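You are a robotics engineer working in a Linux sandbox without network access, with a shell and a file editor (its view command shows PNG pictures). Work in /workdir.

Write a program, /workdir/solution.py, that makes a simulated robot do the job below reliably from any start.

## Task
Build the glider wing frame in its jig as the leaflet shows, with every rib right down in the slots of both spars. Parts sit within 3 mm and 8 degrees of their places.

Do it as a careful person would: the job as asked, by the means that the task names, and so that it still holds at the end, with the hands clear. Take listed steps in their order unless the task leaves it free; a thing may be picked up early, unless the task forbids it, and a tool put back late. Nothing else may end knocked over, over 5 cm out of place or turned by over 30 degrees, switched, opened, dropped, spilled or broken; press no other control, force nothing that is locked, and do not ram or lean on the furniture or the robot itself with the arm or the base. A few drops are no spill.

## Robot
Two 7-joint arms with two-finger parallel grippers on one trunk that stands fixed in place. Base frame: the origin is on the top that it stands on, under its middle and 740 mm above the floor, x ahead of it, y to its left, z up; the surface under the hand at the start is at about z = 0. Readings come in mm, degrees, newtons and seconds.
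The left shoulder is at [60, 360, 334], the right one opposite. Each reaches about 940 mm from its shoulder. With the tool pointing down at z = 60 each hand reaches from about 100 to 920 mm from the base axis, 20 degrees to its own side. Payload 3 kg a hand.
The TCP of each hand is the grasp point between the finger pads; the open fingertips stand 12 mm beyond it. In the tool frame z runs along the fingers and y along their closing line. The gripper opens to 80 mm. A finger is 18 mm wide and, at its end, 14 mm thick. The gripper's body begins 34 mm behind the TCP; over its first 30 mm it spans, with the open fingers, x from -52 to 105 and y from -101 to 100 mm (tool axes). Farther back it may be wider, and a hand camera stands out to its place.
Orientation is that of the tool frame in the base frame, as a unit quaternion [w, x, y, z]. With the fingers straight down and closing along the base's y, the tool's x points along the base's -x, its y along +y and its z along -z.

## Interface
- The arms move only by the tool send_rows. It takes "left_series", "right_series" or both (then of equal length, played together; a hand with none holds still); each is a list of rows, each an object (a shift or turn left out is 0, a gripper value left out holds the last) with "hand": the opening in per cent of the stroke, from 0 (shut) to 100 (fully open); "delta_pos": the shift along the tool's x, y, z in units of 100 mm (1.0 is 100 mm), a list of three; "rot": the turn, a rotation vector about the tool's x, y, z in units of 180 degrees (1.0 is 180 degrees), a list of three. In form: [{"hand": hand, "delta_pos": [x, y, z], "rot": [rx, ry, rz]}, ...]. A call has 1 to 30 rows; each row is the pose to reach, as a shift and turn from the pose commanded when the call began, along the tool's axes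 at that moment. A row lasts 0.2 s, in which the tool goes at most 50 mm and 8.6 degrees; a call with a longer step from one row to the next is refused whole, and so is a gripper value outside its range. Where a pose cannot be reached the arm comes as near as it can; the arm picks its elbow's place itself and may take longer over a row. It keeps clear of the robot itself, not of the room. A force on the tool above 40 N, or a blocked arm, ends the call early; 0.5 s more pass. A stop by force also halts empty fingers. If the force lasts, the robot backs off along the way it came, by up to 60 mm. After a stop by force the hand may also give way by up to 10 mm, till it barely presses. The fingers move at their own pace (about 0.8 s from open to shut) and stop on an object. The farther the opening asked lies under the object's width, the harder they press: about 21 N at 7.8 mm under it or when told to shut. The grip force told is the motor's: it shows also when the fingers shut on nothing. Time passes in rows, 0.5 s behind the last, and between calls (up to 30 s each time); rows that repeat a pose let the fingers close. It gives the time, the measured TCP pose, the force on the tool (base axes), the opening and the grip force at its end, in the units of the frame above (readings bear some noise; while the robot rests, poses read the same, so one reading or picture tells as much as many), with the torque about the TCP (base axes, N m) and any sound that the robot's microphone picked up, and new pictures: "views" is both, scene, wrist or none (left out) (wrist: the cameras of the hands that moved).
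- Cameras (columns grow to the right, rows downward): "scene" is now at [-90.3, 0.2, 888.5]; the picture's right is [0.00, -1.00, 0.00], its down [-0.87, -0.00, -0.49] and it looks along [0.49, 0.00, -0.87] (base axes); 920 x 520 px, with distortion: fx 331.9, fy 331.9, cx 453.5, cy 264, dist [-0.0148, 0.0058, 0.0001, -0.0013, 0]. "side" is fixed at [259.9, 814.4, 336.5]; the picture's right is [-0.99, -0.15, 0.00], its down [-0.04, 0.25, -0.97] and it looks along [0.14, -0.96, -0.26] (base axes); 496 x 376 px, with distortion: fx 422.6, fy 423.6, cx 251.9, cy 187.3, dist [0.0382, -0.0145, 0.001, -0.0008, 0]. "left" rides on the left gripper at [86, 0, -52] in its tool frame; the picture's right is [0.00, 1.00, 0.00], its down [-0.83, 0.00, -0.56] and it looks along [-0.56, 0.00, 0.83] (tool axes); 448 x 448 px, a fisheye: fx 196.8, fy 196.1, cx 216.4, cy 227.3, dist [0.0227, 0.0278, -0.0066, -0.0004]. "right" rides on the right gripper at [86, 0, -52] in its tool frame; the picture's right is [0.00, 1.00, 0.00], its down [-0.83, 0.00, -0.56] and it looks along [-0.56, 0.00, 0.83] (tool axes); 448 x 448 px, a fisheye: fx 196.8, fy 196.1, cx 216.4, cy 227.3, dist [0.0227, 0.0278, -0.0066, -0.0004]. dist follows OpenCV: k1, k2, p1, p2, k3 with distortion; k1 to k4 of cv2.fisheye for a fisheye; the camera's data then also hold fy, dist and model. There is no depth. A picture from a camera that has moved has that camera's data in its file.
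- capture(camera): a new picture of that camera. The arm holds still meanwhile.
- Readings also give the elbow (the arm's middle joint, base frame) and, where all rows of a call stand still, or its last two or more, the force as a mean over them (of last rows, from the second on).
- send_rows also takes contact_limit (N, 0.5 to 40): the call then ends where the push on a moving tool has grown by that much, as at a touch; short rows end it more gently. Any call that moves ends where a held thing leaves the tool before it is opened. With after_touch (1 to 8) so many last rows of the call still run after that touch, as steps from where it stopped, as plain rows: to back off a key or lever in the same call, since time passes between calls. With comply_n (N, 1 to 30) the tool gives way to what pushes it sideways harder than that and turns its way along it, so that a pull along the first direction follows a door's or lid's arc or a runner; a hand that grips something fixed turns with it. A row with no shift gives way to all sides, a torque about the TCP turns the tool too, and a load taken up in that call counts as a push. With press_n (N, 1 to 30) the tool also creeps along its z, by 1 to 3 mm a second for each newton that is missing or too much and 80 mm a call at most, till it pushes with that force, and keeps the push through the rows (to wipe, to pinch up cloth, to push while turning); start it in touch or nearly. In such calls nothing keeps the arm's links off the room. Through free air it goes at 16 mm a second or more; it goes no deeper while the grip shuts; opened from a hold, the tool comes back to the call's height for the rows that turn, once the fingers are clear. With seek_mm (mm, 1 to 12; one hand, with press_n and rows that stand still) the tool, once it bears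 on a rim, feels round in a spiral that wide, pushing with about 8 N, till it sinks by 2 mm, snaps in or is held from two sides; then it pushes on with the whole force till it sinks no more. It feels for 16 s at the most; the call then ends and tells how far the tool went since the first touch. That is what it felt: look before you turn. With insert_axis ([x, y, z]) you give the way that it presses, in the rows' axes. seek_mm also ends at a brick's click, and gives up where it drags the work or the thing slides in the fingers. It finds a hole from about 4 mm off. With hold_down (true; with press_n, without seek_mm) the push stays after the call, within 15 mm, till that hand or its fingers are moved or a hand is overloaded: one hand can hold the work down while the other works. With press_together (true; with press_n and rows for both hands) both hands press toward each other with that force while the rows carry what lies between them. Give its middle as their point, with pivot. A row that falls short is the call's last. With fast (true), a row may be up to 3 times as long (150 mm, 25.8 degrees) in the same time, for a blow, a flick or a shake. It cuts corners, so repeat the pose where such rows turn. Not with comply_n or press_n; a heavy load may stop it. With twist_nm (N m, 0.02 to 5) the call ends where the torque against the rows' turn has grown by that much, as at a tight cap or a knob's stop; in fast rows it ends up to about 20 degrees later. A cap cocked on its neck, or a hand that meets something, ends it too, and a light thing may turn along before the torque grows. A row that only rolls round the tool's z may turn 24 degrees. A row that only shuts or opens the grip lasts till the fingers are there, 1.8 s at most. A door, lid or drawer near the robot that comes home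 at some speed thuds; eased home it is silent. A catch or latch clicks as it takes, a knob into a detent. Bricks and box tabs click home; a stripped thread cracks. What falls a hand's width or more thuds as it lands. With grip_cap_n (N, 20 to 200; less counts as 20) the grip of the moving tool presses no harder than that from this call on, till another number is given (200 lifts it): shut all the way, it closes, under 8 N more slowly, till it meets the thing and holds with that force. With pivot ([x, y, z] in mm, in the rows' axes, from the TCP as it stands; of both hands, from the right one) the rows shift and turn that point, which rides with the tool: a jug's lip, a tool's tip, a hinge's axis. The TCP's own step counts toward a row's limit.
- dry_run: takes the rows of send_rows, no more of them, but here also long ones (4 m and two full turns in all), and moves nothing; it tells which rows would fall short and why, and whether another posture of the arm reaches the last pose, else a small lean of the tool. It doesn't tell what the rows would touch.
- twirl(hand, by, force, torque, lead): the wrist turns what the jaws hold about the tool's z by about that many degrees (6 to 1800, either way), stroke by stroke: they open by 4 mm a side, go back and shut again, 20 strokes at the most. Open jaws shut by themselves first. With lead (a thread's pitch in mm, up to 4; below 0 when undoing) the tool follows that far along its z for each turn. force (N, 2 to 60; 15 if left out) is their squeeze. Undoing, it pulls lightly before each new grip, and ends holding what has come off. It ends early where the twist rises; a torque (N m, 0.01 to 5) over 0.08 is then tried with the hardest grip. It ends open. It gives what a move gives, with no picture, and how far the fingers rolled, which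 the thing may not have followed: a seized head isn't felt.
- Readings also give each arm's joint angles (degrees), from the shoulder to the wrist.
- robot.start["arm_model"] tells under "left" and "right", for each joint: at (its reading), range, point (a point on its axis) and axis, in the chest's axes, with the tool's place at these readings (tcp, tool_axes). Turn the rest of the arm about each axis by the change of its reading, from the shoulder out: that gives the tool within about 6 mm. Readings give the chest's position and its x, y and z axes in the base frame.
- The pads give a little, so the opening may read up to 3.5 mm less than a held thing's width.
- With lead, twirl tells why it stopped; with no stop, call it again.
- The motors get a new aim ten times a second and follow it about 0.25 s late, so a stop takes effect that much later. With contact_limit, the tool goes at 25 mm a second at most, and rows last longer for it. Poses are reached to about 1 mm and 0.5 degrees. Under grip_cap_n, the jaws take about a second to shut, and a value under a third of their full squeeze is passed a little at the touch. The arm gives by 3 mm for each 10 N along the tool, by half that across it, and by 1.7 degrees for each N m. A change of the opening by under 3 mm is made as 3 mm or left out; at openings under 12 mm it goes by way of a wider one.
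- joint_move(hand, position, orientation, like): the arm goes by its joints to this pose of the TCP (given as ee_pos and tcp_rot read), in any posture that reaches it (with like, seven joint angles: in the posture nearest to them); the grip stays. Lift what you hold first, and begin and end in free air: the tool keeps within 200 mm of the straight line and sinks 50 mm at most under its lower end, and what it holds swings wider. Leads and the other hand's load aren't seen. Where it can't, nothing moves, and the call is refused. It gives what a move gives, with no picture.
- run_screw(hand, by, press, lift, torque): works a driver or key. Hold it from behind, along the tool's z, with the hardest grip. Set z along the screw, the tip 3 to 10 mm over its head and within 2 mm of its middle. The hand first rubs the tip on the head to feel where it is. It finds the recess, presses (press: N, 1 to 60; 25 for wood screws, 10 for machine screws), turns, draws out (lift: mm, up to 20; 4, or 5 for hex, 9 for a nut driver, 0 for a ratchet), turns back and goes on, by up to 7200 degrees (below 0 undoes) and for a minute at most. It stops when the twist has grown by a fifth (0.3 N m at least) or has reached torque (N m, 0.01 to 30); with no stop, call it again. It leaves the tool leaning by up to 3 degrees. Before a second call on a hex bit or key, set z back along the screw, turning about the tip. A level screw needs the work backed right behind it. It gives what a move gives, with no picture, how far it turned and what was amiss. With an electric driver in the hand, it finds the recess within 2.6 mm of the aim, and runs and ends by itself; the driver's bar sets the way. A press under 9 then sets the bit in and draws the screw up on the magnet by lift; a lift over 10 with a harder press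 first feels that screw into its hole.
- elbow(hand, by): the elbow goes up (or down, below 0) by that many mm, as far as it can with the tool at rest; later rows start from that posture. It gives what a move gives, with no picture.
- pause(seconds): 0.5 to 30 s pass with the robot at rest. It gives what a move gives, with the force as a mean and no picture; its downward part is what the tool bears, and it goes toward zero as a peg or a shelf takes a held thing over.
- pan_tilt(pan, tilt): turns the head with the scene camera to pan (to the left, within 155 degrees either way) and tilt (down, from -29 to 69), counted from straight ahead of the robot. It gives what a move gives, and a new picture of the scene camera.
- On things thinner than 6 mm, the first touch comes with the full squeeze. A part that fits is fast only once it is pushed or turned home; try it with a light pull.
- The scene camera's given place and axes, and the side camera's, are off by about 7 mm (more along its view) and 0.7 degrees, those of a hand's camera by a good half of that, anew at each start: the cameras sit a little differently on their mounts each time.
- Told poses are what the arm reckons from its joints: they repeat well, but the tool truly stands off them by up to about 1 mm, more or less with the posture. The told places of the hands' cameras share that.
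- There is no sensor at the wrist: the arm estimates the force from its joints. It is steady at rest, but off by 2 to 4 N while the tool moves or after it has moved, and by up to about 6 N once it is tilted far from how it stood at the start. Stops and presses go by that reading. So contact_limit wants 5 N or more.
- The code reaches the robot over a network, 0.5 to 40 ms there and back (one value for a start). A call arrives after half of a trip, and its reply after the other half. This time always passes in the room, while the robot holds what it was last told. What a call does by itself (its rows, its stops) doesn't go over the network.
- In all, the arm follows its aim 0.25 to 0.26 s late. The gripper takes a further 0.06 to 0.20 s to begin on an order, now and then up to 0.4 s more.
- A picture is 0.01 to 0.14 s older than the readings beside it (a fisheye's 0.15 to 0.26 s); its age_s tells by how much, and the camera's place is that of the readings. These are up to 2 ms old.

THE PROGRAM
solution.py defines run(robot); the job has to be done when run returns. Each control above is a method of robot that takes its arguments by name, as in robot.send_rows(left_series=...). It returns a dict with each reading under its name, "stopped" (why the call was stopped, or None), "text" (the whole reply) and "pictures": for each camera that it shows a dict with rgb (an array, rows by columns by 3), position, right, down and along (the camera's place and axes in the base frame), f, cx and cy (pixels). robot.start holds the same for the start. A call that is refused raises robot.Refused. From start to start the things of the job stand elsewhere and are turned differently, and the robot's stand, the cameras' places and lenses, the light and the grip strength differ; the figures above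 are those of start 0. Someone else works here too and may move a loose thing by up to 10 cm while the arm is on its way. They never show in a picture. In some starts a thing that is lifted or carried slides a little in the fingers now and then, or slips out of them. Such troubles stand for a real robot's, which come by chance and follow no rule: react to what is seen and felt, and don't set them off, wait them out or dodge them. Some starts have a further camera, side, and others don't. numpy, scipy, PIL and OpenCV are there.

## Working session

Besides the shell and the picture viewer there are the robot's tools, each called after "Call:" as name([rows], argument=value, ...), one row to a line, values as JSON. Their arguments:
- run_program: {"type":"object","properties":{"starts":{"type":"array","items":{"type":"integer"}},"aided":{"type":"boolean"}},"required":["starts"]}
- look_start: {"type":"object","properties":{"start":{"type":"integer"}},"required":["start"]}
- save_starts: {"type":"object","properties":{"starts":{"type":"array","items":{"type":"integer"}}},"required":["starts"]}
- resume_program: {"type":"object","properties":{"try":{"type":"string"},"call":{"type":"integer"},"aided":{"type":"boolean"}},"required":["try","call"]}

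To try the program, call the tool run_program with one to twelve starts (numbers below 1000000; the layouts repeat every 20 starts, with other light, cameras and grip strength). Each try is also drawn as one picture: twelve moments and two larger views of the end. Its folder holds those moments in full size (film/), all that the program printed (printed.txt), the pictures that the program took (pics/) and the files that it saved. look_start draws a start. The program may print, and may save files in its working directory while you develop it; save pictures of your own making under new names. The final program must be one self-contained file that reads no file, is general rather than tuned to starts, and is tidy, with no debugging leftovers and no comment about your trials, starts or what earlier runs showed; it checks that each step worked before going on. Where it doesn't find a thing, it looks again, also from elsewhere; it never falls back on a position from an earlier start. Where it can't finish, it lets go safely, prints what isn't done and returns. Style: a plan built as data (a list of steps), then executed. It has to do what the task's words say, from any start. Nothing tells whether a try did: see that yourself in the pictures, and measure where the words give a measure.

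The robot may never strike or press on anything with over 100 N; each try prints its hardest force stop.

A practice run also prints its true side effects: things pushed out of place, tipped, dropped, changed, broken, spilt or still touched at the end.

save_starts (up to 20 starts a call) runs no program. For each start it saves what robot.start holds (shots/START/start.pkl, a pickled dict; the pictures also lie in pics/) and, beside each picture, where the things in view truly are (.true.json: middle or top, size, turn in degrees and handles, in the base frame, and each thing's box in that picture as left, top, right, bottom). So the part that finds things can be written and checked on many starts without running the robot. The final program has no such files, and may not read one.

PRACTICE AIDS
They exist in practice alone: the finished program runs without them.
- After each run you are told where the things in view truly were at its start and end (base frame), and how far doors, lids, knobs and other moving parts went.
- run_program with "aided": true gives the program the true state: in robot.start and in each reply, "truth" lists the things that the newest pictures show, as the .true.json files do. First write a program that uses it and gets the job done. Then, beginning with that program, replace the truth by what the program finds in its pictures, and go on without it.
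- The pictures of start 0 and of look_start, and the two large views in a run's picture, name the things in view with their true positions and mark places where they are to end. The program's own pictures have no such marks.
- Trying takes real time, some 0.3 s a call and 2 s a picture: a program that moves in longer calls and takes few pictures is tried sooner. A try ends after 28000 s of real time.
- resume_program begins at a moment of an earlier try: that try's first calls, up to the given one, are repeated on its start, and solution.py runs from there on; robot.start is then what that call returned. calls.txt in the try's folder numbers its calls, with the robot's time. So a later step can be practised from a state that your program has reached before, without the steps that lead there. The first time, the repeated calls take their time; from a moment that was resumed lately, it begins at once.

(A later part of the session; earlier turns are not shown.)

Call:
run_program(starts=[74,75,76,78])

```text
start 74: the program ran to its end; ended at 1113 s after 774 calls; force stops 1, the hardest at 40 N; side effects: none; picture: runs/058_start74/film.png
truly, at the start (base frame, mm): main spar middle [521.0, -105.0, 20.0], turned -90.0 degrees; rear spar middle [485.0, -105.0, 17.0], turned -90.0 degrees; wing rib middle [367.0, 240.0, 22.0], turned -90.0 degrees; wing rib middle [375.0, 195.0, 24.0], turned -90.0 degrees; wing rib middle [371.0, 150.0, 23.0], turned -90.0 degrees; wing rib middle [371.0, -360.0, 23.0], turned -90.0 degrees; wing rib middle [367.0, -405.0, 22.0], turned -90.0 degrees; wing rib middle [375.0, -450.0, 24.0], turned -90.0 degrees; carbon tube middle [449.0, -105.0, 14.0], turned -90.0 degrees; servo saddle middle [611.0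, -416.0, 20.0], turned -13.0 degrees; leaflet middle [647.0, -105.0, 133.0], turned -90.0 degrees; film carton middle [500.0, -580.0, 30.0], turned -180.0 degrees; balsa carton middle [500.0, 370.0, 30.0], turned 0.0 degrees
truly, at the end (base frame, mm): main spar middle [255.0, -105.0, 19.0], turned -90.0 degrees; rear spar middle [317.0, -106.0, 16.0], turned -90.0 degrees; wing rib middle [287.0, -255.0, 23.0], turned -90.0 degrees; wing rib middle [295.0, -136.0, 25.0], turned -90.0 degrees; wing rib middle [291.0, -196.0, 24.0], turned -90.0 degrees; wing rib middle [291.0, -15.0, 24.0], turned -90.0 degrees; wing rib middle [287.0, 44.0, 23.0], turned -90.0 degrees; wing rib middle [295.0, -75.0, 25.0], turned -90.0 degrees; carbon tube middle [277.0, -106.0, 32.0], turned -90.0 degrees; servo saddle middle [317.0, -104.0, 29.0], turned 90.0 degrees; film carton middle [500.0, -580.0, 30.0], turned -180.0 degrees; balsa carton middle [500.0, 370.0, 30.0], turned 0.0 degrees; leaflet middle [647.0, -105.0, 133.0], turned -90.0 degrees; clip-in motor middle [524.0, 616.0, 35.0], turned -90.0 degrees
right orange rib into both spars: the orange rib has slipped out of the fingers
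servo saddle astride the rear spar: the servo saddle has slipped out of the fingers
The wing frame is built.

start 75: the program ran to its end; ended at 1005 s after 755 calls; force stops 0; side effects: none; picture: runs/058_start75/film.png
truly, at the start (base frame, mm): main spar middle [521.0, -55.0, 20.0], turned -90.0 degrees; rear spar middle [485.0, -55.0, 17.0], turned -90.0 degrees; wing rib middle [367.0, 290.0, 22.0], turned -90.0 degrees; wing rib middle [375.0, 245.0, 24.0], turned -90.0 degrees; wing rib middle [371.0, 200.0, 23.0], turned -90.0 degrees; wing rib middle [371.0, -310.0, 23.0], turned -90.0 degrees; wing rib middle [367.0, -355.0, 22.0], turned -90.0 degrees; wing rib middle [375.0, -400.0, 24.0], turned -90.0 degrees; carbon tube middle [449.0, -55.0, 14.0], turned -90.0 degrees; servo saddle middle [640.0, -329.0, 20.0], turned 147.0 degrees; leaflet middle [647.0, -55.0, 133.0], turned -90.0 degrees; balsa carton middle [500.0, 420.0, 30.0], turned 0.0 degrees
truly, at the end (base frame, mm): main spar middle [255.0, -55.0, 19.0], turned -90.0 degrees; rear spar middle [317.0, -55.0, 16.0], turned -90.0 degrees; wing rib middle [287.0, -205.0, 23.0], turned -90.0 degrees; wing rib middle [295.0, -85.0, 25.0], turned -90.0 degrees; wing rib middle [291.0, -145.0, 24.0], turned -90.0 degrees; wing rib middle [291.0, 35.0, 24.0], turned -90.0 degrees; wing rib middle [287.0, 95.0, 23.0], turned -90.0 degrees; wing rib middle [295.0, -25.0, 25.0], turned -90.0 degrees; carbon tube middle [277.0, -55.0, 32.0], turned -90.0 degrees; servo saddle middle [318.0, -54.0, 29.0], turned 90.0 degrees; balsa carton middle [500.0, 420.0, 30.0], turned 0.0 degrees; film carton middle [500.0, -530.0, 30.0], turned -180.0 degrees; leaflet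 middle [647.0, -55.0, 133.0], turned -90.0 degrees; clip-in motor middle [524.0, 666.0, 35.0], turned -90.0 degrees
The wing frame is built.

start 76: the program ran to its end; ended at 637 s after 364 calls; force stops 3, the hardest at 40 N; side effects: wg main is still touched; picture: runs/058_start76/film.png
truly, at the start (base frame, mm): main spar middle [521.0, -55.0, 20.0], turned -90.0 degrees; rear spar middle [485.0, -55.0, 17.0], turned -90.0 degrees; wing rib middle [367.0, 290.0, 22.0], turned -90.0 degrees; wing rib middle [375.0, 245.0, 24.0], turned -90.0 degrees; wing rib middle [371.0, 200.0, 23.0], turned -90.0 degrees; wing rib middle [371.0, -310.0, 23.0], turned -90.0 degrees; wing rib middle [367.0, -355.0, 22.0], turned -90.0 degrees; wing rib middle [375.0, -400.0, 24.0], turned -90.0 degrees; carbon tube middle [449.0, -55.0, 14.0], turned -90.0 degrees; servo saddle middle [446.0, -261.0, 20.0], turned 1.0 degrees; leaflet middle [647.0, -55.0, 133.0], turned -90.0 degrees; balsa carton middle [500.0, 420.0, 30.0], turned 0.0 degrees; film carton middle [500.0, -530.0, 30.0], turned -180.0 degrees
truly, at the end (base frame, mm): main spar middle [295.0, -76.0, 98.0], turned -89.0 degrees; rear spar middle [317.0, -55.0, 16.0], turned -90.0 degrees; wing rib middle [367.0, 290.0, 22.0], turned -90.0 degrees; wing rib middle [375.0, 245.0, 24.0], turned -90.0 degrees; wing rib middle [371.0, 200.0, 23.0], turned -90.0 degrees; wing rib middle [371.0, -310.0, 23.0], turned -90.0 degrees; wing rib middle [367.0, -355.0, 22.0], turned -90.0 degrees; wing rib middle [375.0, -400.0, 24.0], turned -90.0 degrees; carbon tube middle [449.0, -55.0, 14.0], turned -90.0 degrees; servo saddle middle [446.0, -261.0, 20.0], turned 1.0 degrees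; film carton middle [500.0, -530.0, 30.0], turned -180.0 degrees; leaflet middle [647.0, -55.0, 133.0], turned -90.0 degrees; balsa carton middle [500.0, 420.0, 30.0], turned 0.0 degrees
main spar into the jig: the main spar has slipped out of the fingers
main spar into the jig: the left hand did not arrive (stopped in row 1 (left hand): the held thing left the tool; the commanded pose is now the measured one)
main spar into the jig: the fingers have missed the main spar
main spar into the jig: the fingers meet something at the main spar
main spar into the jig: the fingers meet something at the main spar
main spar into the jig: the fingers meet something at the main spar
main spar into the jig: it found no way there; nothing moved
main spar into the jig: it found no way there; nothing moved
main spar into the jig: it found no way there; nothing moved
main spar into the jig: it found no way there; nothing moved
main spar into the jig: it found no way there; nothing moved
main spar into the jig: it found no way there; nothing moved
hands clear: it found no way there; nothing moved
hands clear: it found no way there; nothing moved
hands clear: it found no way there; nothing moved
hands clear: it found no way there; nothing moved
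hands clear: it found no way there; nothing moved
hands clear: it found no way there; nothing moved
hands clear: it found no way there; nothing moved
hands clear: it found no way there; nothing moved
hands clear: it found no way there; nothing moved
hands clear: it found no way there; nothing moved
hands clear: it found no way there; nothing moved
hands clear: it found no way there; nothing moved
Not done: main spar into the jig; right orange rib into both spars; left orange rib into both spars; right white rib into both spars; left white rib into both spars; right blue rib into both spars; left blue rib into both spars; every rib right down; carbon tube into the notches; servo saddle astride the rear spar; hands clear

start 78: the program ran to its end; ended at 987 s after 732 calls; force stops 0; side effects: none; picture: runs/058_start78/film.png
truly, at the start (base frame, mm): main spar middle [521.0, -55.0, 20.0], turned -90.0 degrees; rear spar middle [485.0, -55.0, 17.0], turned -90.0 degrees; wing rib middle [367.0, 290.0, 22.0], turned -90.0 degrees; wing rib middle [375.0, 245.0, 24.0], turned -90.0 degrees; wing rib middle [371.0, 200.0, 23.0], turned -90.0 degrees; wing rib middle [371.0, -310.0, 23.0], turned -90.0 degrees; wing rib middle [367.0, -355.0, 22.0], turned -90.0 degrees; wing rib middle [375.0, -400.0, 24.0], turned -90.0 degrees; carbon tube middle [449.0, -55.0, 14.0], turned -90.0 degrees; servo saddle middle [538.0, -351.0, 20.0], turned -55.0 degrees; leaflet middle [651.0, -70.0, 133.0], turned -91.0 degrees; balsa carton middle [500.0, 420.0, 30.0], turned 0.0 degrees; film carton middle [500.0, -530.0, 30.0], turned -180.0 degrees
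truly, at the end (base frame, mm): main spar middle [255.0, -56.0, 19.0], turned -90.0 degrees; rear spar middle [317.0, -55.0, 16.0], turned -90.0 degrees; wing rib middle [287.0, -205.0, 23.0], turned -90.0 degrees; wing rib middle [295.0, -85.0, 25.0], turned -90.0 degrees; wing rib middle [291.0, -146.0, 24.0], turned -90.0 degrees; wing rib middle [291.0, 35.0, 24.0], turned -90.0 degrees; wing rib middle [287.0, 94.0, 23.0], turned -90.0 degrees; wing rib middle [295.0, -25.0, 25.0], turned -90.0 degrees; carbon tube middle [277.0, -56.0, 32.0], turned -90.0 degrees; servo saddle middle [318.0, -55.0, 29.0], turned 90.0 degrees; balsa carton middle [500.0, 420.0, 30.0], turned 0.0 degrees; film carton middle [500.0, -530.0, 30.0], turned -180.0 degrees; leaflet middle [651.0, -70.0, 133.0], turned -91.0 degrees; clip-in motor middle [524.0, 666.0, 35.0], turned -90.0 degrees
The wing frame is built.
```

View /workdir/runs/058_start76/film.png

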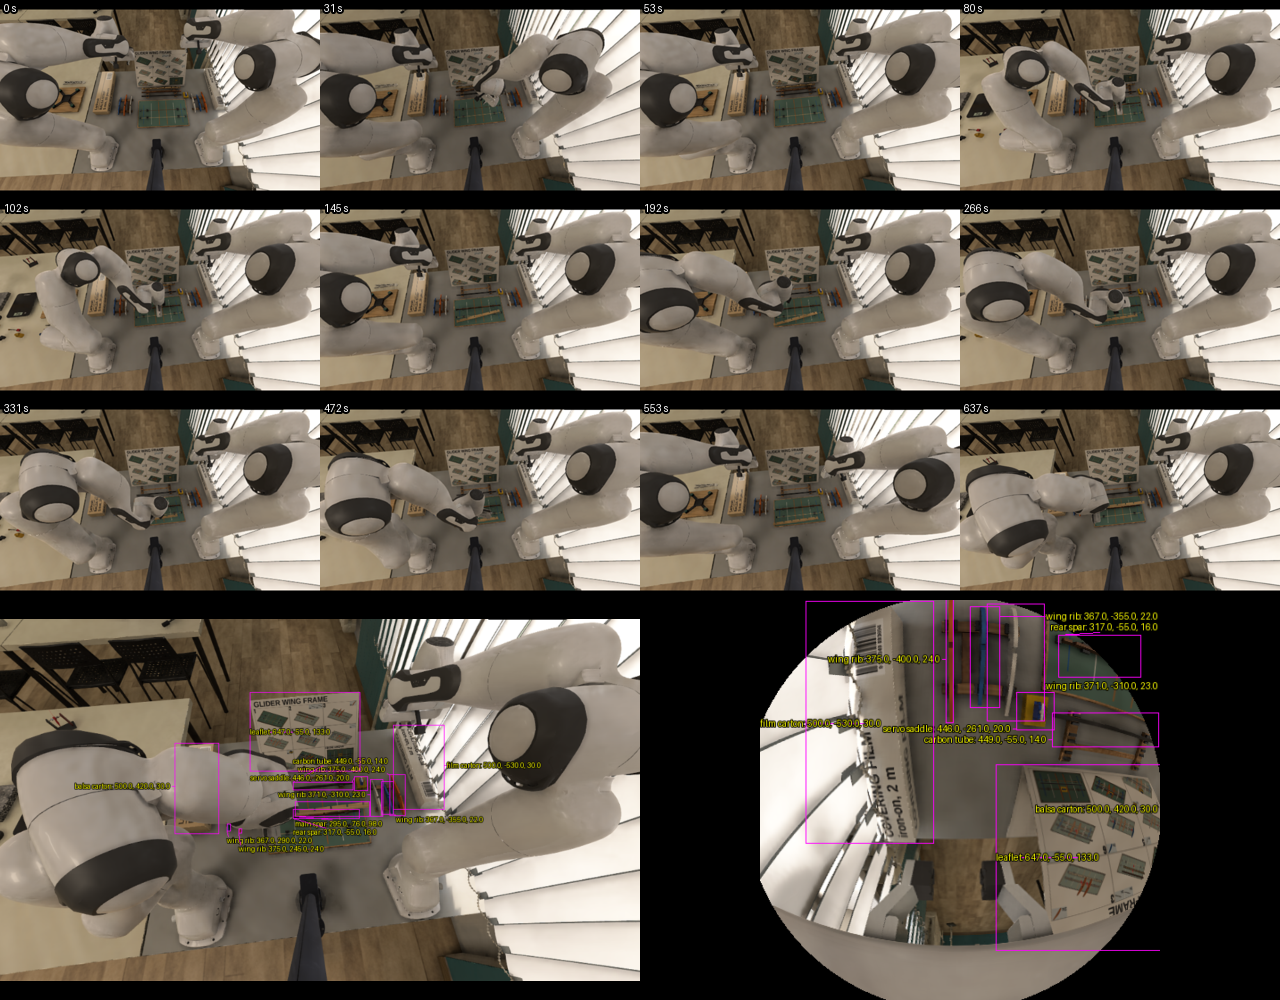

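```bash
cd /workdir && ls runs/058_start76 runs/058_start76/pics | head -80; sed -n 95,364p runs/058_start76/calls.txt | tr '\n' ';'; echo; cat dev/mk.py dev/log.py dev/res.py; ls src
```

```text
runs/058_start76:
calls.txt
film
film.png
pics
printed.txt
solution.py

runs/058_start76/pics:
000_left.json
000_left.png
000_right.json
000_right.png
000_scene.json
000_scene.png
000_side.json
000_side.png
001_scene.json
001_scene.png
004_scene.json
004_scene.png
007_left.json
007_left.png
010_left.json
010_left.png
014_left.json
014_left.png
016_left.json
016_left.png
023_right.json
023_right.png
026_right.json
026_right.png
030_right.json
030_right.png
032_right.json
032_right.png
042_scene.json
042_scene.png
043_scene.json
043_scene.png
044_scene.json
044_scene.png
047_left.json
047_left.png
051_left.json
051_left.png
061_left.json
061_left.png
073_left.json
073_left.png
089_left.json
089_left.png
093_left.json
093_left.png
097_left.json
097_left.png
114_left.json
114_left.png
120_left.json
120_left.png
126_left.json
126_left.png
133_left.json
133_left.png
159_left.json
159_left.png
168_left.json
168_left.png
175_left.json
175_left.png
183_left.json
183_left.png
207_left.json
207_left.png
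214_left.json
214_left.png
221_left.json
221_left.png
227_left.json
95 154.8 s send_rows;96 157.7 s send_rows;97 158.4 s send_rows;98 159.3 s send_rows;99 168.1 s send_rows;100 171.1 s send_rows;101 173.9 s send_rows;102 174.7 s send_rows;103 175.6 s send_rows;104 178.1 s send_rows;105 179.3 s joint_move;106 181.0 s send_rows;107 182.8 s send_rows;108 184.4 s send_rows;109 185.3 s send_rows;110 192.2 s send_rows;111 194.6 s send_rows;112 196.7 s send_rows;113 197.7 s joint_move;114 199.1 s send_rows;115 200.4 s send_rows;116 202.9 s send_rows;117 206.0 s send_rows;118 207.5 s send_rows;119 209.2 s send_rows;120 211.2 s send_rows;121 213.6 s joint_move;122 214.8 s send_rows;123 216.1 s joint_move;124 217.5 s send_rows;125 218.5 s joint_move;126 219.7 s send_rows;127 220.8 s joint_move;128 221.9 s send_rows;129 222.7 s send_rows;130 226.1 s send_rows;131 227.0 s send_rows;132 228.8 s joint_move;133 230.8 s send_rows;134 233.1 s send_rows;135 235.6 s send_rows;136 238.5 s send_rows;137 239.9 s joint_move;138 240.7 s send_rows;139 241.6 s send_rows;140 249.0 s send_rows;141 250.6 s send_rows;142 252.1 s send_rows;143 253.6 s send_rows;144 254.9 s send_rows;145 255.8 s send_rows;146 257.9 s send_rows;147 259.6 s send_rows;148 261.7 s send_rows;149 263.9 s send_rows;150 266.2 s send_rows;151 267.1 s send_rows;152 268.0 s send_rows;153 280.4 s send_rows;154 282.7 s send_rows;155 285.1 s send_rows;156 286.1 s joint_move;157 287.5 s send_rows;158 288.8 s send_rows;159 289.9 s send_rows;160 291.0 s send_rows;161 293.4 s send_rows;162 295.2 s send_rows;163 297.0 s send_rows;164 298.7 s send_rows;165 300.5 s send_rows;166 302.4 s send_rows;167 303.8 s send_rows;168 306.1 s send_rows;169 307.4 s send_rows;170 310.6 s send_rows;171 312.6 s joint_move;172 313.3 s send_rows;173 314.2 s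 send_rows;174 316.0 s send_rows;175 317.3 s send_rows;176 318.8 s send_rows;177 320.3 s send_rows;178 321.8 s send_rows;179 322.8 s send_rows;180 323.7 s send_rows;181 331.2 s send_rows;182 332.7 s send_rows;183 334.2 s send_rows;184 335.8 s send_rows;185 337.1 s send_rows;186 338.0 s send_rows;187 340.0 s send_rows;188 341.5 s send_rows;189 343.0 s send_rows;190 344.5 s send_rows;191 346.1 s send_rows;192 347.0 s send_rows;193 359.5 s send_rows;194 360.6 s joint_move;195 362.5 s send_rows;196 364.0 s send_rows;197 365.8 s send_rows;198 366.6 s send_rows;199 367.9 s joint_move;200 370.3 s send_rows;201 371.9 s send_rows;202 373.2 s send_rows;203 375.6 s send_rows;204 377.4 s send_rows;205 379.1 s send_rows;206 380.9 s send_rows;207 382.6 s send_rows;208 384.6 s send_rows;209 386.4 s send_rows;210 388.8 s send_rows;211 389.8 s send_rows;212 390.8 s joint_move;213 394.0 s send_rows;214 394.9 s send_rows;215 396.6 s joint_move;216 398.6 s send_rows;217 400.7 s send_rows;218 401.8 s joint_move;219 403.5 s send_rows;220 404.8 s send_rows;221 405.7 s send_rows;222 413.3 s send_rows;223 415.6 s send_rows;224 417.8 s send_rows;225 419.7 s send_rows;226 421.4 s send_rows;227 422.4 s joint_move;228 423.1 s send_rows;229 424.0 s send_rows;230 425.6 s send_rows;231 426.7 s send_rows;232 427.8 s send_rows;233 429.0 s send_rows;234 430.1 s send_rows;235 431.2 s send_rows;236 432.3 s send_rows;237 433.4 s send_rows;238 434.1 s send_rows;239 435.1 s send_rows;240 447.3 s send_rows;241 448.4 s send_rows;242 449.5 s send_rows;243 450.8 s send_rows;244 452.2 s send_rows;245 453.5 s send_rows;246 454.8 s send_rows;247 456.1 s send_rows;248 457.5 s send_rows;249 458.8 s send_rows;250 460.1 s send_rows;251 461.2 s send_rows;252 462.9 s send_rows;253 464.3 s send_rows;254 465.8 s send_rows;255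 466.9 s send_rows;256 468.0 s send_rows;257 469.2 s send_rows;258 469.9 s send_rows;259 470.8 s send_rows;260 472.4 s send_rows;261 473.5 s send_rows;262 474.6 s send_rows;263 475.7 s send_rows;264 476.9 s send_rows;265 478.0 s send_rows;266 479.1 s send_rows;267 480.2 s send_rows;268 480.9 s send_rows;269 481.8 s send_rows;270 488.6 s send_rows;271 489.8 s send_rows;272 490.9 s send_rows;273 492.1 s send_rows;274 493.2 s send_rows;275 494.3 s send_rows;276 495.4 s send_rows;277 496.6 s send_rows;278 497.3 s send_rows;279 498.2 s send_rows;280 499.8 s send_rows;281 500.9 s send_rows;282 502.1 s send_rows;283 503.3 s send_rows;284 504.4 s send_rows;285 505.6 s send_rows;286 506.7 s send_rows;287 507.8 s send_rows;288 508.5 s send_rows;289 509.4 s send_rows;290 520.9 s send_rows;291 522.0 s send_rows;292 523.3 s send_rows;293 524.5 s send_rows;294 525.6 s send_rows;295 526.6 s joint_move;296 527.7 s send_rows;297 528.8 s send_rows;298 529.9 s send_rows;299 531.4 s joint_move;300 533.6 s send_rows;301 534.9 s send_rows;302 536.0 s send_rows;303 537.1 s send_rows;304 539.7 s send_rows;305 541.4 s send_rows;306 543.1 s send_rows;307 544.9 s send_rows;308 546.8 s send_rows;309 548.7 s send_rows;310 550.1 s send_rows;311 552.0 s send_rows;312 553.2 s send_rows;313 554.4 s send_rows;314 557.3 s send_rows;315 559.3 s joint_move;316 560.0 s send_rows;317 560.9 s send_rows;318 562.7 s joint_move;319 564.4 s send_rows;320 566.4 s send_rows;321 568.1 s send_rows;322 570.0 s send_rows;323 570.9 s send_rows;324 578.9 s send_rows;325 580.6 s send_rows;326 582.3 s send_rows;327 584.0 s send_rows;328 585.0 s send_rows;329 587.4 s send_rows;330 589.5 s send_rows;331 591.8 s send_rows;332 594.5 s send_rows;333 596.4 s send_rows;334 597.3 s send_rows;335 609.1 s joint_move;336 611.0 s send_rows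;337 612.3 s joint_move;338 613.9 s send_rows;339 616.3 s joint_move;340 617.5 s send_rows;341 619.8 s send_rows;342 621.3 s send_rows;343 622.4 s send_rows;344 623.5 s send_rows;345 624.8 s joint_move;346 626.5 s send_rows;
import glob,sys
def src(upto='z'):
    return ''.join(open(f).read() for f in sorted(glob.glob('/workdir/src/?_*.py')) if f.split('/')[-1][0]<=upto)
if __name__=='__main__':
    s=src()
    if len(sys.argv)>1: s+='\n\n'+''.join(open('/workdir/dev/'+f).read() for f in sys.argv[1:])
    open('/workdir/solution.py','w').write(s.rstrip('\n')+'\n'); print(len(s.split('\n')),'lines')
# ---- dev logging (not part of the final program)
import pickle, time, traceback
np.set_printoptions(suppress=True, precision=2, linewidth=220)
_F = None; _ev = []; _T = [0.0]
def LOG(*a):
    print('%6.1f' % _T[0], *a, file=_F, flush=True)
def _p(pose): return '%s%s' % (pose.p.round(1), np.degrees(Rotation.from_matrix(pose.R).as_euler('xyz')).round(1))
class Spy:
    def __init__(s, robot):
        s.r, s.start, s.Refused, s.known, s.n, s.trace = robot, robot.start, robot.Refused, [], 0, None; s.see(robot.start)
    def see(s, r):
        from scipy.optimize import linear_sum_assignment as lsa
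        T = [t for t in (r.get('truth') or []) if any(w in t['name'] for w in ('spar', 'rib', 'tube', 'saddle', 'leaflet', 'carton'))]
        pairs = {}
        if T and s.known:
            C = np.array([[np.linalg.norm(np.array(t['centre']) - k['centre']) + (1e5 if k['name'] != t['name'] else 0) + 20 * abs(max(k['size']) - max(t['size'])) for k in s.known] for t in T])
            pairs = {i: j for i, j in zip(*lsa(C)) if C[i, j] < 1e4}
        for i, t in enumerate(T):
            if i not in pairs: s.known.append(dict(t)); continue
            k = s.known[pairs[i]]; c = np.array(t['centre'])
            if np.linalg.norm(c - k['centre']) > 2.5 or abs(t['tilt'] - k['tilt']) > 5:
                near = min(np.linalg.norm(c - r[h + '_ee_pos']) for h in ('left', 'right')) if 'left_ee_pos' in r else 0
                if near > 60 or t['tilt'] > 30: LOG('   !! moved', t['name'], k['centre'], k['yaw'], '->', t['centre'], t['yaw'], t['tilt'])
                k.update(t)
    def __getattr__(s, name):
        def f(**kw):
            r = getattr(s.r, name)(**kw); s.n += 1; _T[0] = r.get('t', _T[0]); s.see(r)
            extra = [l for l in r['text'].split('\n') if any(w in l for w in ('leant', 'short', 'sound', 'thud', 'heard', 'left the', 'slid', 'slip', 'click')) and 'truth' not in l]
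            if extra or r['stopped']: LOG('   ## call', s.n, r['stopped'], extra)
            for h in ('left', 'right'):
                if h + '_series' in kw or kw.get('hand') == h: print(s.n, h, r['t'], r[h + '_ee_pos'], r[h + '_tcp_rot'], 'elbow', r[h + '_elbow'], r[h + '_joint angles'], r[h + '_force'], r[h + '_finger_gap'], file=_G)
            if getattr(s, 'trace', None) is not None: s.trace.append(r)
            return r
        return f
def _wrap(owner, name, after):
    old = owner[name] if isinstance(owner, dict) else getattr(owner, name)
    def new(*a, **k):
        out = old(*a, **k); after(out, *a, **k); return out
    owner.__setitem__(name, new) if isinstance(owner, dict) else setattr(owner, name, new)
_views = []
def _keep(v):
    if not any(v is w for w in _views): _views.append(v)
    return [i for i, w in enumerate(_views) if w is v][0]
def _kname(shape): return next((k.name for k in KINDS if shape is k.shape), 'frame')
def _refined(out, shape, pose, views, others, freedom, *a):
    LOG('    refine', _kname(shape), 'v', [_keep(v) for v in views], _p(out[0]), 'step', pose.to(out[0]), 'share %.2f' % out[1])
    _ev.append((_kname(shape), [_keep(v) for v in views], (pose.p, pose.R), (out[0].p, out[0].R), [(_kname(s), p.p, p.R) for s, p in others if _kname(s) != 'frame']))
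_wrap(globals(), 'refine', _refined)
_wrap(globals(), 'fit_lines', lambda out, lines, pose, views, *a: LOG('    lines v', [_keep(v) for v in views], _p(out[0]), 'step', pose.to(out[0]), 'share %.2f' % out[1]))
_wrap(Bench, 'plan_grasp', lambda g, *a, **k: LOG('    grasp', g and (_p(g.tool * Pose(R=turn(Y, 180))), g.opening)))
_wrap(Bench, 'take', lambda o, b, arm, kind, g, **k: LOG('  took', kind.name, 'gap', arm.gap, 'slip', g.held.to(arm.held), 'call', b.robot.n))
_wrap(Bench, 'check', lambda o, b, arm, kind, seat: LOG('  check', kind.name, 'off %.1f' % o))
_wrap(Bench, 'level', lambda o, b, arm, seat: LOG('  level', _p(arm.held.inv() * Pose(R=turn(Y, 180)))))
def _G_(g): return '%s open %.0f w %.1f held %s' % (_p(g.tool * Pose(R=turn(Y, 180))), g.opening, g.width, _p(g.held.inv() * Pose(R=turn(Y, 180))))
def _true(b, kind, pose):
    T = [t for t in b.robot.known if kind.name.split()[-1] in t['name']]
    t = T and min(T, key=lambda t: np.linalg.norm(np.array(t['centre']) - pose(kind.middle)))
    return t and (t['centre'], t['yaw'], t['tilt'])
_wrap(globals(), 'make_out', lambda o, kind, views, *a: LOG('    make_out v', [_keep(v) for v in views], [(round(float(s), 2), p(kind.middle).round().tolist(), round(np.degrees(np.arccos(p.R[2, 2].clip(-1, 1))))) for p, s in o]))
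_mo = []; _B = []
_wrap(globals(), 'make_out', lambda o, kind, views, guesses, *a: _mo.append(dict(kind=kind.name, views=[_keep(v) for v in views], guesses=[_pp(g) for g in guesses],
    state=_state(_B[-1], ''), truth=_true(_B[-1], kind, o[0][0]), found=_pp(o[0][0]))))
_wrap(Bench, 'locate', lambda p, b, kind, near, *a: LOG('  LOCATE', kind.name, 'near', near(kind.middle).round(), p and (p(kind.middle).round(1), _p(p), 'true', _true(b, kind, p)), 'call', b.robot.n))
_wrap(Bench, 'improvise', lambda c, b, kind, pose, *a: LOG('    improvise', pose(kind.middle).round(), c and (c[0].side, _G_(c[1]))))
_wrap(Bench, 'hand_over', lambda a, b, g: LOG('  HANDED to', a.side, 'gap', a.gap, 'call', b.robot.n))
_wrap(Bench, 'put_aside', lambda o, b, arm, *a: LOG('  ASIDE', _p(arm.pose * arm.held), 'call', b.robot.n))
_wrap(Bench, 'drag', lambda o, b, kind, pose, *a: LOG('  DRAGGED to', b.loose[kind][0](kind.middle).round(), _p(b.tried[-1] * Pose(R=turn(Y, 180))), 'call', b.robot.n))
_wrap(Bench, 'line_up', lambda home, b, arm, *a: LOG('  home', _p(home * Pose(R=turn(Y, 180))), 'gap', arm.gap, 'call', b.robot.n))
_wrap(Bench, 'take_stock', lambda o, b, *a: [LOG('  stock', k.name, [(*p.p[:2].round().tolist(), round(p.yaw)) for p in b.loose[k][:4]]) for k in KINDS if b.missing(k)])
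_wrap(Bench, 'find_leaflet', lambda o, b: LOG('  leaflet', _p(b.leaflet)))
_wrap(Arm, 'correct', lambda o, arm, sh: LOG('  bias', arm.bias, 'mount', _p(arm.mount)))
_press = Arm.press; _presses = []
def _press2(arm, home, goal, force):
    arm.robot.trace = tr = []; f0 = arm.push; rows = []; send = arm.send
    def spy(poses, *a, **k):
        r = send(poses, *a, **k); rows.append((arm.pose.p, poses[-1].p, r[arm.side + '_force'])); return r
    arm.send = spy
    try: h = _press(arm, home, goal, force)
    finally: arm.robot.trace = None; del arm.send
    _presses.append((arm.side, arm.kind and arm.kind.name, home.p, np.array(rows)))
    P = [np.array(r[arm.side + '_ee_pos']) + arm.bias - home.p for r in tr]
    LOG('    press %.0f,%.0f -> %.1f |' % (home.p[0], home.p[1], h), ' '.join('%.1f/%.0f' % (p[2], r[arm.side + '_force'][2] - f0) for p, r in zip(P, tr)), '| xy', P[-2][:2] if len(P) > 1 else '')
    return h
Arm.press = _press2
_init = Trouble.__init__
def _tr(self, text): LOG('TROUBLE', text); _init(self, text)
Trouble.__init__ = _tr
_states = {}
_pp = lambda p: p and (p.p.tolist(), p.R.tolist())
def _state(b, name):
    seats = [a.get('seat') for _, _, a in PLAN]
    return dict(name=name, jig=_pp(b.jig), leaflet=_pp(b.leaflet), head_error=_pp(b.head_error), loose=[[_pp(p) for p in b.loose[k]] for k in KINDS],
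        seated=[[i for i, s in enumerate(seats) if s is seat][0] for _, seat in b.seated], astray=b.astray, origin=_pp(b.origin), tried=[_pp(p) for p in b.tried], last=b.last_arm.side,
        arms=[dict(bias=a.bias.tolist(), mount=_pp(a.mount), aim=_pp(a.aim)) for a in (b.left, b.right)])
def _restore(S):
    global PLAN
    full = PLAN
    def init(b, robot):
        up = lambda t: t and Pose(*t)
        b.robot, b.jig, b.leaflet, b.head_error = robot, up(S['jig']), up(S['leaflet']), up(S['head_error'])
        b.loose = {k: [up(p) for p in l] for k, l in zip(KINDS, S['loose'])}
        b.seated = [(full[i][2]['kind'], full[i][2]['seat']) for i in S['seated']]
        b.astray, b.origin, b.tried = S.get('astray', False), up(S.get('origin')) or Pose(), [up(p) for p in S.get('tried', [])]
        for side, d in zip(('left', 'right'), S['arms']):
            a = Arm.__new__(Arm); a.robot, a.side, a.sign = robot, side, 1 if side == 'left' else -1; a.shoulder = np.array([60, 360 * a.sign, 334])
            a.bias, a.mount, a.aim, a.kind, a.held, a.dropped = np.array(d['bias']), up(d['mount']), up(d['aim']), None, None, None
            a.read(robot.start); setattr(b, side, a)
        b.last_arm = getattr(b, S['last']); b.arms = b.left, b.right
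    Bench.__init__ = init
    first = [n for n, _, _ in full].index(S['name'])
    PLAN = [(n, s if first <= i < first + S.get('steps', 99) else (lambda b, **k: None), a) for i, (n, s, a) in enumerate(full)]
def _named(name, skill):
    def f(b, **k):
        b.step = name; _B.append(b); LOG('STEP', name, 'call', b.robot.n, 'cpu %.0f' % time.process_time()); _states[b.robot.n] = _state(b, name)
        return getattr(b, skill.__name__)(**k)
    return f
PLAN = [(n, _named(n, s), a) for n, s, a in PLAN]
_run = run
def run(robot):
    global _F, _G
    _F, _G = open('log.txt', 'w'), open('trace.txt', 'w', buffering=1)
    try: _run(Spy(robot))
    except Exception: LOG(traceback.format_exc()); raise
    finally:
        LOG('END cpu %.0f' % time.process_time())
        pickle.dump(dict(mo=_mo, presses=_presses, states=_states, ev=_ev, views=[dict(rgb=v.rgb, p=v.pose.p, R=v.pose.R, focal=v.focal, centre=v.centre, dist=v.dist, fisheye=v.fisheye,
            tool=(v.covers[0][1].p, v.covers[0][1].R, 2 * (-v.covers[0][0].prisms[0].high[1] + 0.3)) if v.covers else None) for v in _views]), open('dev.pkl', 'wb'))
# python dev/res.py RUN CALL [STEPS]: dev build that resumes at the step begun at this call
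import sys,glob,pickle,subprocess
subprocess.run(['python','/workdir/dev/mk.py','log.py'])
S=pickle.load(open(glob.glob(f'/workdir/runs/{sys.argv[1]}*/dev.pkl')[0],'rb'))['states'][int(sys.argv[2])]
if len(sys.argv)>3: S['steps']=int(sys.argv[3])
open('/workdir/solution.py','a').write('\n_restore(%r)\n'%S+''.join(open('/workdir/dev/'+f).read() for f in sys.argv[4:])); print(S['name'])
a_geometry.py
b_vision.py
c_kit.py
d_arm.py
e_bench.py
f_plan.py
```

```bash
cd /workdir && python dev/mk.py log.py
```

```text
1773 lines
```

Call:
run_program(starts=[76], aided=true)

```text
start 76: the program ran to its end; ended at 1149 s after 868 calls; force stops 1, the hardest at 40 N; side effects: none; picture: runs/059_start76/film.png
truly, at the start (base frame, mm): main spar middle [521.0, -55.0, 20.0], turned -90.0 degrees; rear spar middle [485.0, -55.0, 17.0], turned -90.0 degrees; wing rib middle [367.0, 290.0, 22.0], turned -90.0 degrees; wing rib middle [375.0, 245.0, 24.0], turned -90.0 degrees; wing rib middle [371.0, 200.0, 23.0], turned -90.0 degrees; wing rib middle [371.0, -310.0, 23.0], turned -90.0 degrees; wing rib middle [367.0, -355.0, 22.0], turned -90.0 degrees; wing rib middle [375.0, -400.0, 24.0], turned -90.0 degrees; carbon tube middle [449.0, -55.0, 14.0], turned -90.0 degrees; servo saddle middle [446.0, -261.0, 20.0], turned 1.0 degrees; leaflet middle [647.0, -55.0, 133.0], turned -90.0 degrees; balsa carton middle [500.0, 420.0, 30.0], turned 0.0 degrees; film carton middle [500.0, -530.0, 30.0], turned -180.0 degrees
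truly, at the end (base frame, mm): main spar middle [255.0, -55.0, 19.0], turned -90.0 degrees; rear spar middle [317.0, -55.0, 16.0], turned -90.0 degrees; wing rib middle [287.0, -205.0, 23.0], turned -90.0 degrees; wing rib middle [295.0, -85.0, 25.0], turned -90.0 degrees; wing rib middle [291.0, -145.0, 24.0], turned -90.0 degrees; wing rib middle [291.0, 35.0, 24.0], turned -90.0 degrees; wing rib middle [287.0, 95.0, 23.0], turned -90.0 degrees; wing rib middle [295.0, -25.0, 25.0], turned -90.0 degrees; carbon tube middle [277.0, -55.0, 32.0], turned -90.0 degrees; servo saddle middle [318.0, -56.0, 29.0], turned 90.0 degrees; balsa carton middle [500.0, 420.0, 30.0], turned 0.0 degrees; film carton middle [500.0, -530.0, 30.0], turned -180.0 degrees; leaflet middle [647.0, -55.0, 133.0], turned -90.0 degrees; clip-in motor middle [524.0, 666.0, 35.0], turned -90.0 degrees
The wing frame is built.
```

```bash
cd /workdir && grep -vE "refine|press |lines|home|stock|grasp|bias|leaflet" runs/059_start76/log.txt | head -60; sed -n 40,96p runs/058_start76/calls.txt | tr '\n' ';'; echo; sed -n 40,96p runs/059_start76/calls.txt | tr '\n' ';'
```

```text
   0.0 STEP find the jig call 0 cpu 1
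   1.1 STEP draw the hands back call 1 cpu 1
   5.9 STEP calibrate the left hand's camera call 4 cpu 3
  26.8 STEP calibrate the right hand's camera call 17 cpu 3
  49.9 STEP calibrate the head's camera call 32 cpu 4
  52.3 STEP find the parts call 34 cpu 5
  54.7 STEP rear spar into the jig call 35 cpu 8
  75.4   took rear spar gap 4.5 slip [0.21 0.   0.26 0.   0.38 0.  ] call 45
 106.0   check rear spar off 0.1
 106.0 STEP main spar into the jig call 71 cpu 12
 129.1   took main spar gap 4.2 slip [-0.26  0.    0.02  0.   -0.03  0.  ] call 82
 151.7   check main spar off 0.9
 151.7 STEP right orange rib into both spars call 100 cpu 17
 176.8   took orange rib gap 5.7 slip [ 0.13  0.   -0.06  0.   -0.02  0.  ] call 114
 191.2   level [ 3.4  0.  30.2][ 0. 14.  0.]
 242.3 STEP left orange rib into both spars call 170 cpu 21
 268.2   took orange rib gap 5.7 slip [ 0.45  0.   -0.08  0.   -0.27  0.  ] call 185
 282.6   level [ 3.2 -0.  30. ][ 0.  14.3  0. ]
 382.4 STEP right white rib into both spars call 278 cpu 26
 407.4   took white rib gap 5.7 slip [-0.12  0.    0.22  0.   -0.26  0.  ] call 292
 420.7   level [ 3.8 -0.  29.7][ 0.  14.3  0. ]
 476.1 STEP left white rib into both spars call 351 cpu 31
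 503.4   took white rib gap 5.7 slip [ 0.06  0.   -0.26  0.   -0.17  0.  ] call 368
 518.0   level [ 3.5  0.  30.3][ 0.  14.2 -0. ]
 620.8 STEP right blue rib into both spars call 463 cpu 35
 645.2   took blue rib gap 5.7 slip [0.1  0.   0.03 0.   0.21 0.  ] call 477
 659.7   level [ 3.3  0.  30. ][ 0.  13.8 -0. ]
 684.5    !! moved main spar [255.0, -54.0, 19.0] -90.0 -> [256.0, -56.0, 21.0] -90.0 5
 745.7 STEP left blue rib into both spars call 558 cpu 39
 767.1   took blue rib gap 5.7 slip [-0.25  0.    0.11  0.    0.2   0.  ] call 571
 780.1    !! moved main spar [256.0, -56.0, 21.0] -90.0 -> [255.0, -54.0, 19.0] -90.0 4
 783.1   level [ 3.6  0.  30.4][ 0.  13.8 -0. ]
 891.7 STEP every rib right down call 670 cpu 44
1026.2    ## call 778 stopped in row 4 (left hand): the force on the tool passed its limit at 40 N (the readings are from after the stop); the commanded pose is now the measured one []
1049.0 STEP carbon tube into the notches call 798 cpu 44
1071.9   took carbon tube gap 6.9 slip [0.17 0.   0.09 0.   0.24 0.  ] call 811
1095.2   check carbon tube off 0.5
1095.2 STEP servo saddle astride the rear spar call 830 cpu 48
1119.7   took servo saddle gap 11.7 slip [ 0.27  0.   -0.11  0.   -0.1   0.  ] call 844
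1145.1   check servo saddle off -0.9
1145.1 STEP hands clear call 866 cpu 54
1149.1 END cpu 54
40 69.2 s send_rows;41 70.2 s send_rows;42 71.1 s send_rows;43 72.6 s send_rows;44 74.9 s send_rows;45 76.5 s send_rows;46 77.6 s send_rows;47 78.7 s send_rows;48 80.4 s send_rows;49 82.0 s send_rows;50 82.9 s send_rows;51 84.4 s send_rows;52 85.3 s send_rows;53 86.2 s send_rows;54 87.2 s send_rows;55 88.1 s send_rows;56 89.0 s send_rows;57 89.9 s send_rows;58 91.4 s send_rows;59 92.2 s send_rows;60 93.1 s send_rows;61 94.5 s send_rows;62 95.4 s send_rows;63 96.3 s send_rows;64 97.2 s send_rows;65 98.1 s send_rows;66 99.0 s send_rows;67 100.0 s send_rows;68 100.9 s send_rows;69 102.4 s send_rows;70 103.9 s send_rows;71 107.3 s send_rows;72 108.0 s send_rows;73 108.9 s send_rows;74 112.5 s send_rows;75 115.4 s send_rows;76 116.3 s send_rows;77 122.7 s send_rows;78 123.8 s send_rows;79 124.7 s send_rows;80 125.8 s send_rows;81 128.1 s send_rows;82 129.8 s send_rows;83 131.0 s send_rows;84 132.1 s send_rows;85 134.4 s send_rows;86 134.8 s send_rows;87 136.7 s send_rows;88 140.5 s send_rows;89 143.1 s joint_move;90 143.8 s send_rows;91 144.8 s joint_move;92 148.0 s send_rows;93 148.9 s send_rows;94 152.0 s send_rows;95 154.8 s send_rows;96 157.7 s send_rows;
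40 68.3 s send_rows;41 69.3 s send_rows;42 71.6 s send_rows;43 73.3 s send_rows;44 74.5 s send_rows;45 75.4 s send_rows;46 77.1 s send_rows;47 78.6 s send_rows;48 79.5 s send_rows;49 81.1 s send_rows;50 82.0 s send_rows;51 82.9 s send_rows;52 83.8 s send_rows;53 84.8 s send_rows;54 85.7 s send_rows;55 86.6 s send_rows;56 88.1 s send_rows;57 88.9 s send_rows;58 89.8 s send_rows;59 91.3 s send_rows;60 92.3 s send_rows;61 93.2 s send_rows;62 94.1 s send_rows;63 95.0 s send_rows;64 95.9 s send_rows;65 96.9 s send_rows;66 98.0 s send_rows;67 99.5 s send_rows;68 101.0 s send_rows;69 104.4 s send_rows;70 105.1 s send_rows;71 106.0 s send_rows;72 109.0 s send_rows;73 112.5 s send_rows;74 114.2 s send_rows;75 119.6 s send_rows;76 120.8 s send_rows;77 121.8 s send_rows;78 122.8 s send_rows;79 125.1 s send_rows;80 126.8 s send_rows;81 128.0 s send_rows;82 129.1 s send_rows;83 131.4 s send_rows;84 132.9 s send_rows;85 133.9 s send_rows;86 135.2 s send_rows;87 136.1 s send_rows;88 137.0 s send_rows;89 137.9 s send_rows;90 138.8 s send_rows;91 139.8 s send_rows;92 140.7 s send_rows;93 141.6 s send_rows;94 142.5 s send_rows;95 144.1 s send_rows;96 145.6 s send_rows;
```

```bash
cd /workdir && ls runs/058_start76/pics/*.png | tr '\n' ' '; python - <<'E'
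import glob,cv2,numpy as np
fs=sorted(glob.glob('runs/058_start76/pics/*_left.png'))
fs=[f for f in fs if int(f.split('/')[-1][:3])>=73]
ims=[]
for f in fs:
    im=cv2.imread(f); cv2.putText(im,f.split('/')[-1][:3],(5,25),0,0.9,(0,255,255),2); ims.append(im)
print(len(ims))
for k in range(0,len(ims),12):
    s=ims[k:k+12]; s+= [np.zeros_like(ims[0])]*(12-len(s))
    cv2.imwrite(f'/tmp/m{k//12}.png',np.vstack([np.hstack(s[i:i+4]) for i in (0,4,8)]))
E
```

```text
runs/058_start76/pics/000_left.png runs/058_start76/pics/000_right.png runs/058_start76/pics/000_scene.png runs/058_start76/pics/000_side.png runs/058_start76/pics/001_scene.png runs/058_start76/pics/004_scene.png runs/058_start76/pics/007_left.png runs/058_start76/pics/010_left.png runs/058_start76/pics/014_left.png runs/058_start76/pics/016_left.png runs/058_start76/pics/023_right.png runs/058_start76/pics/026_right.png runs/058_start76/pics/030_right.png runs/058_start76/pics/032_right.png runs/058_start76/pics/042_scene.png runs/058_start76/pics/043_scene.png runs/058_start76/pics/044_scene.png runs/058_start76/pics/047_left.png runs/058_start76/pics/051_left.png runs/058_start76/pics/061_left.png runs/058_start76/pics/073_left.png runs/058_start76/pics/089_left.png runs/058_start76/pics/093_left.png runs/058_start76/pics/097_left.png runs/058_start76/pics/114_left.png runs/058_start76/pics/120_left.png runs/058_start76/pics/126_left.png runs/058_start76/pics/133_left.png runs/058_start76/pics/159_left.png runs/058_start76/pics/168_left.png runs/058_start76/pics/175_left.png runs/058_start76/pics/183_left.png runs/058_start76/pics/207_left.png runs/058_start76/pics/214_left.png runs/058_start76/pics/221_left.png runs/058_start76/pics/227_left.png runs/058_start76/pics/251_left.png runs/058_start76/pics/259_left.png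 runs/058_start76/pics/268_left.png runs/058_start76/pics/278_left.png runs/058_start76/pics/299_left.png runs/058_start76/pics/310_left.png runs/058_start76/pics/321_left.png runs/058_start76/pics/331_left.png runs/058_start76/pics/361_left.png runs/058_start76/pics/367_left.png runs/058_start76/pics/373_left.png runs/058_start76/pics/379_left.png 28
```

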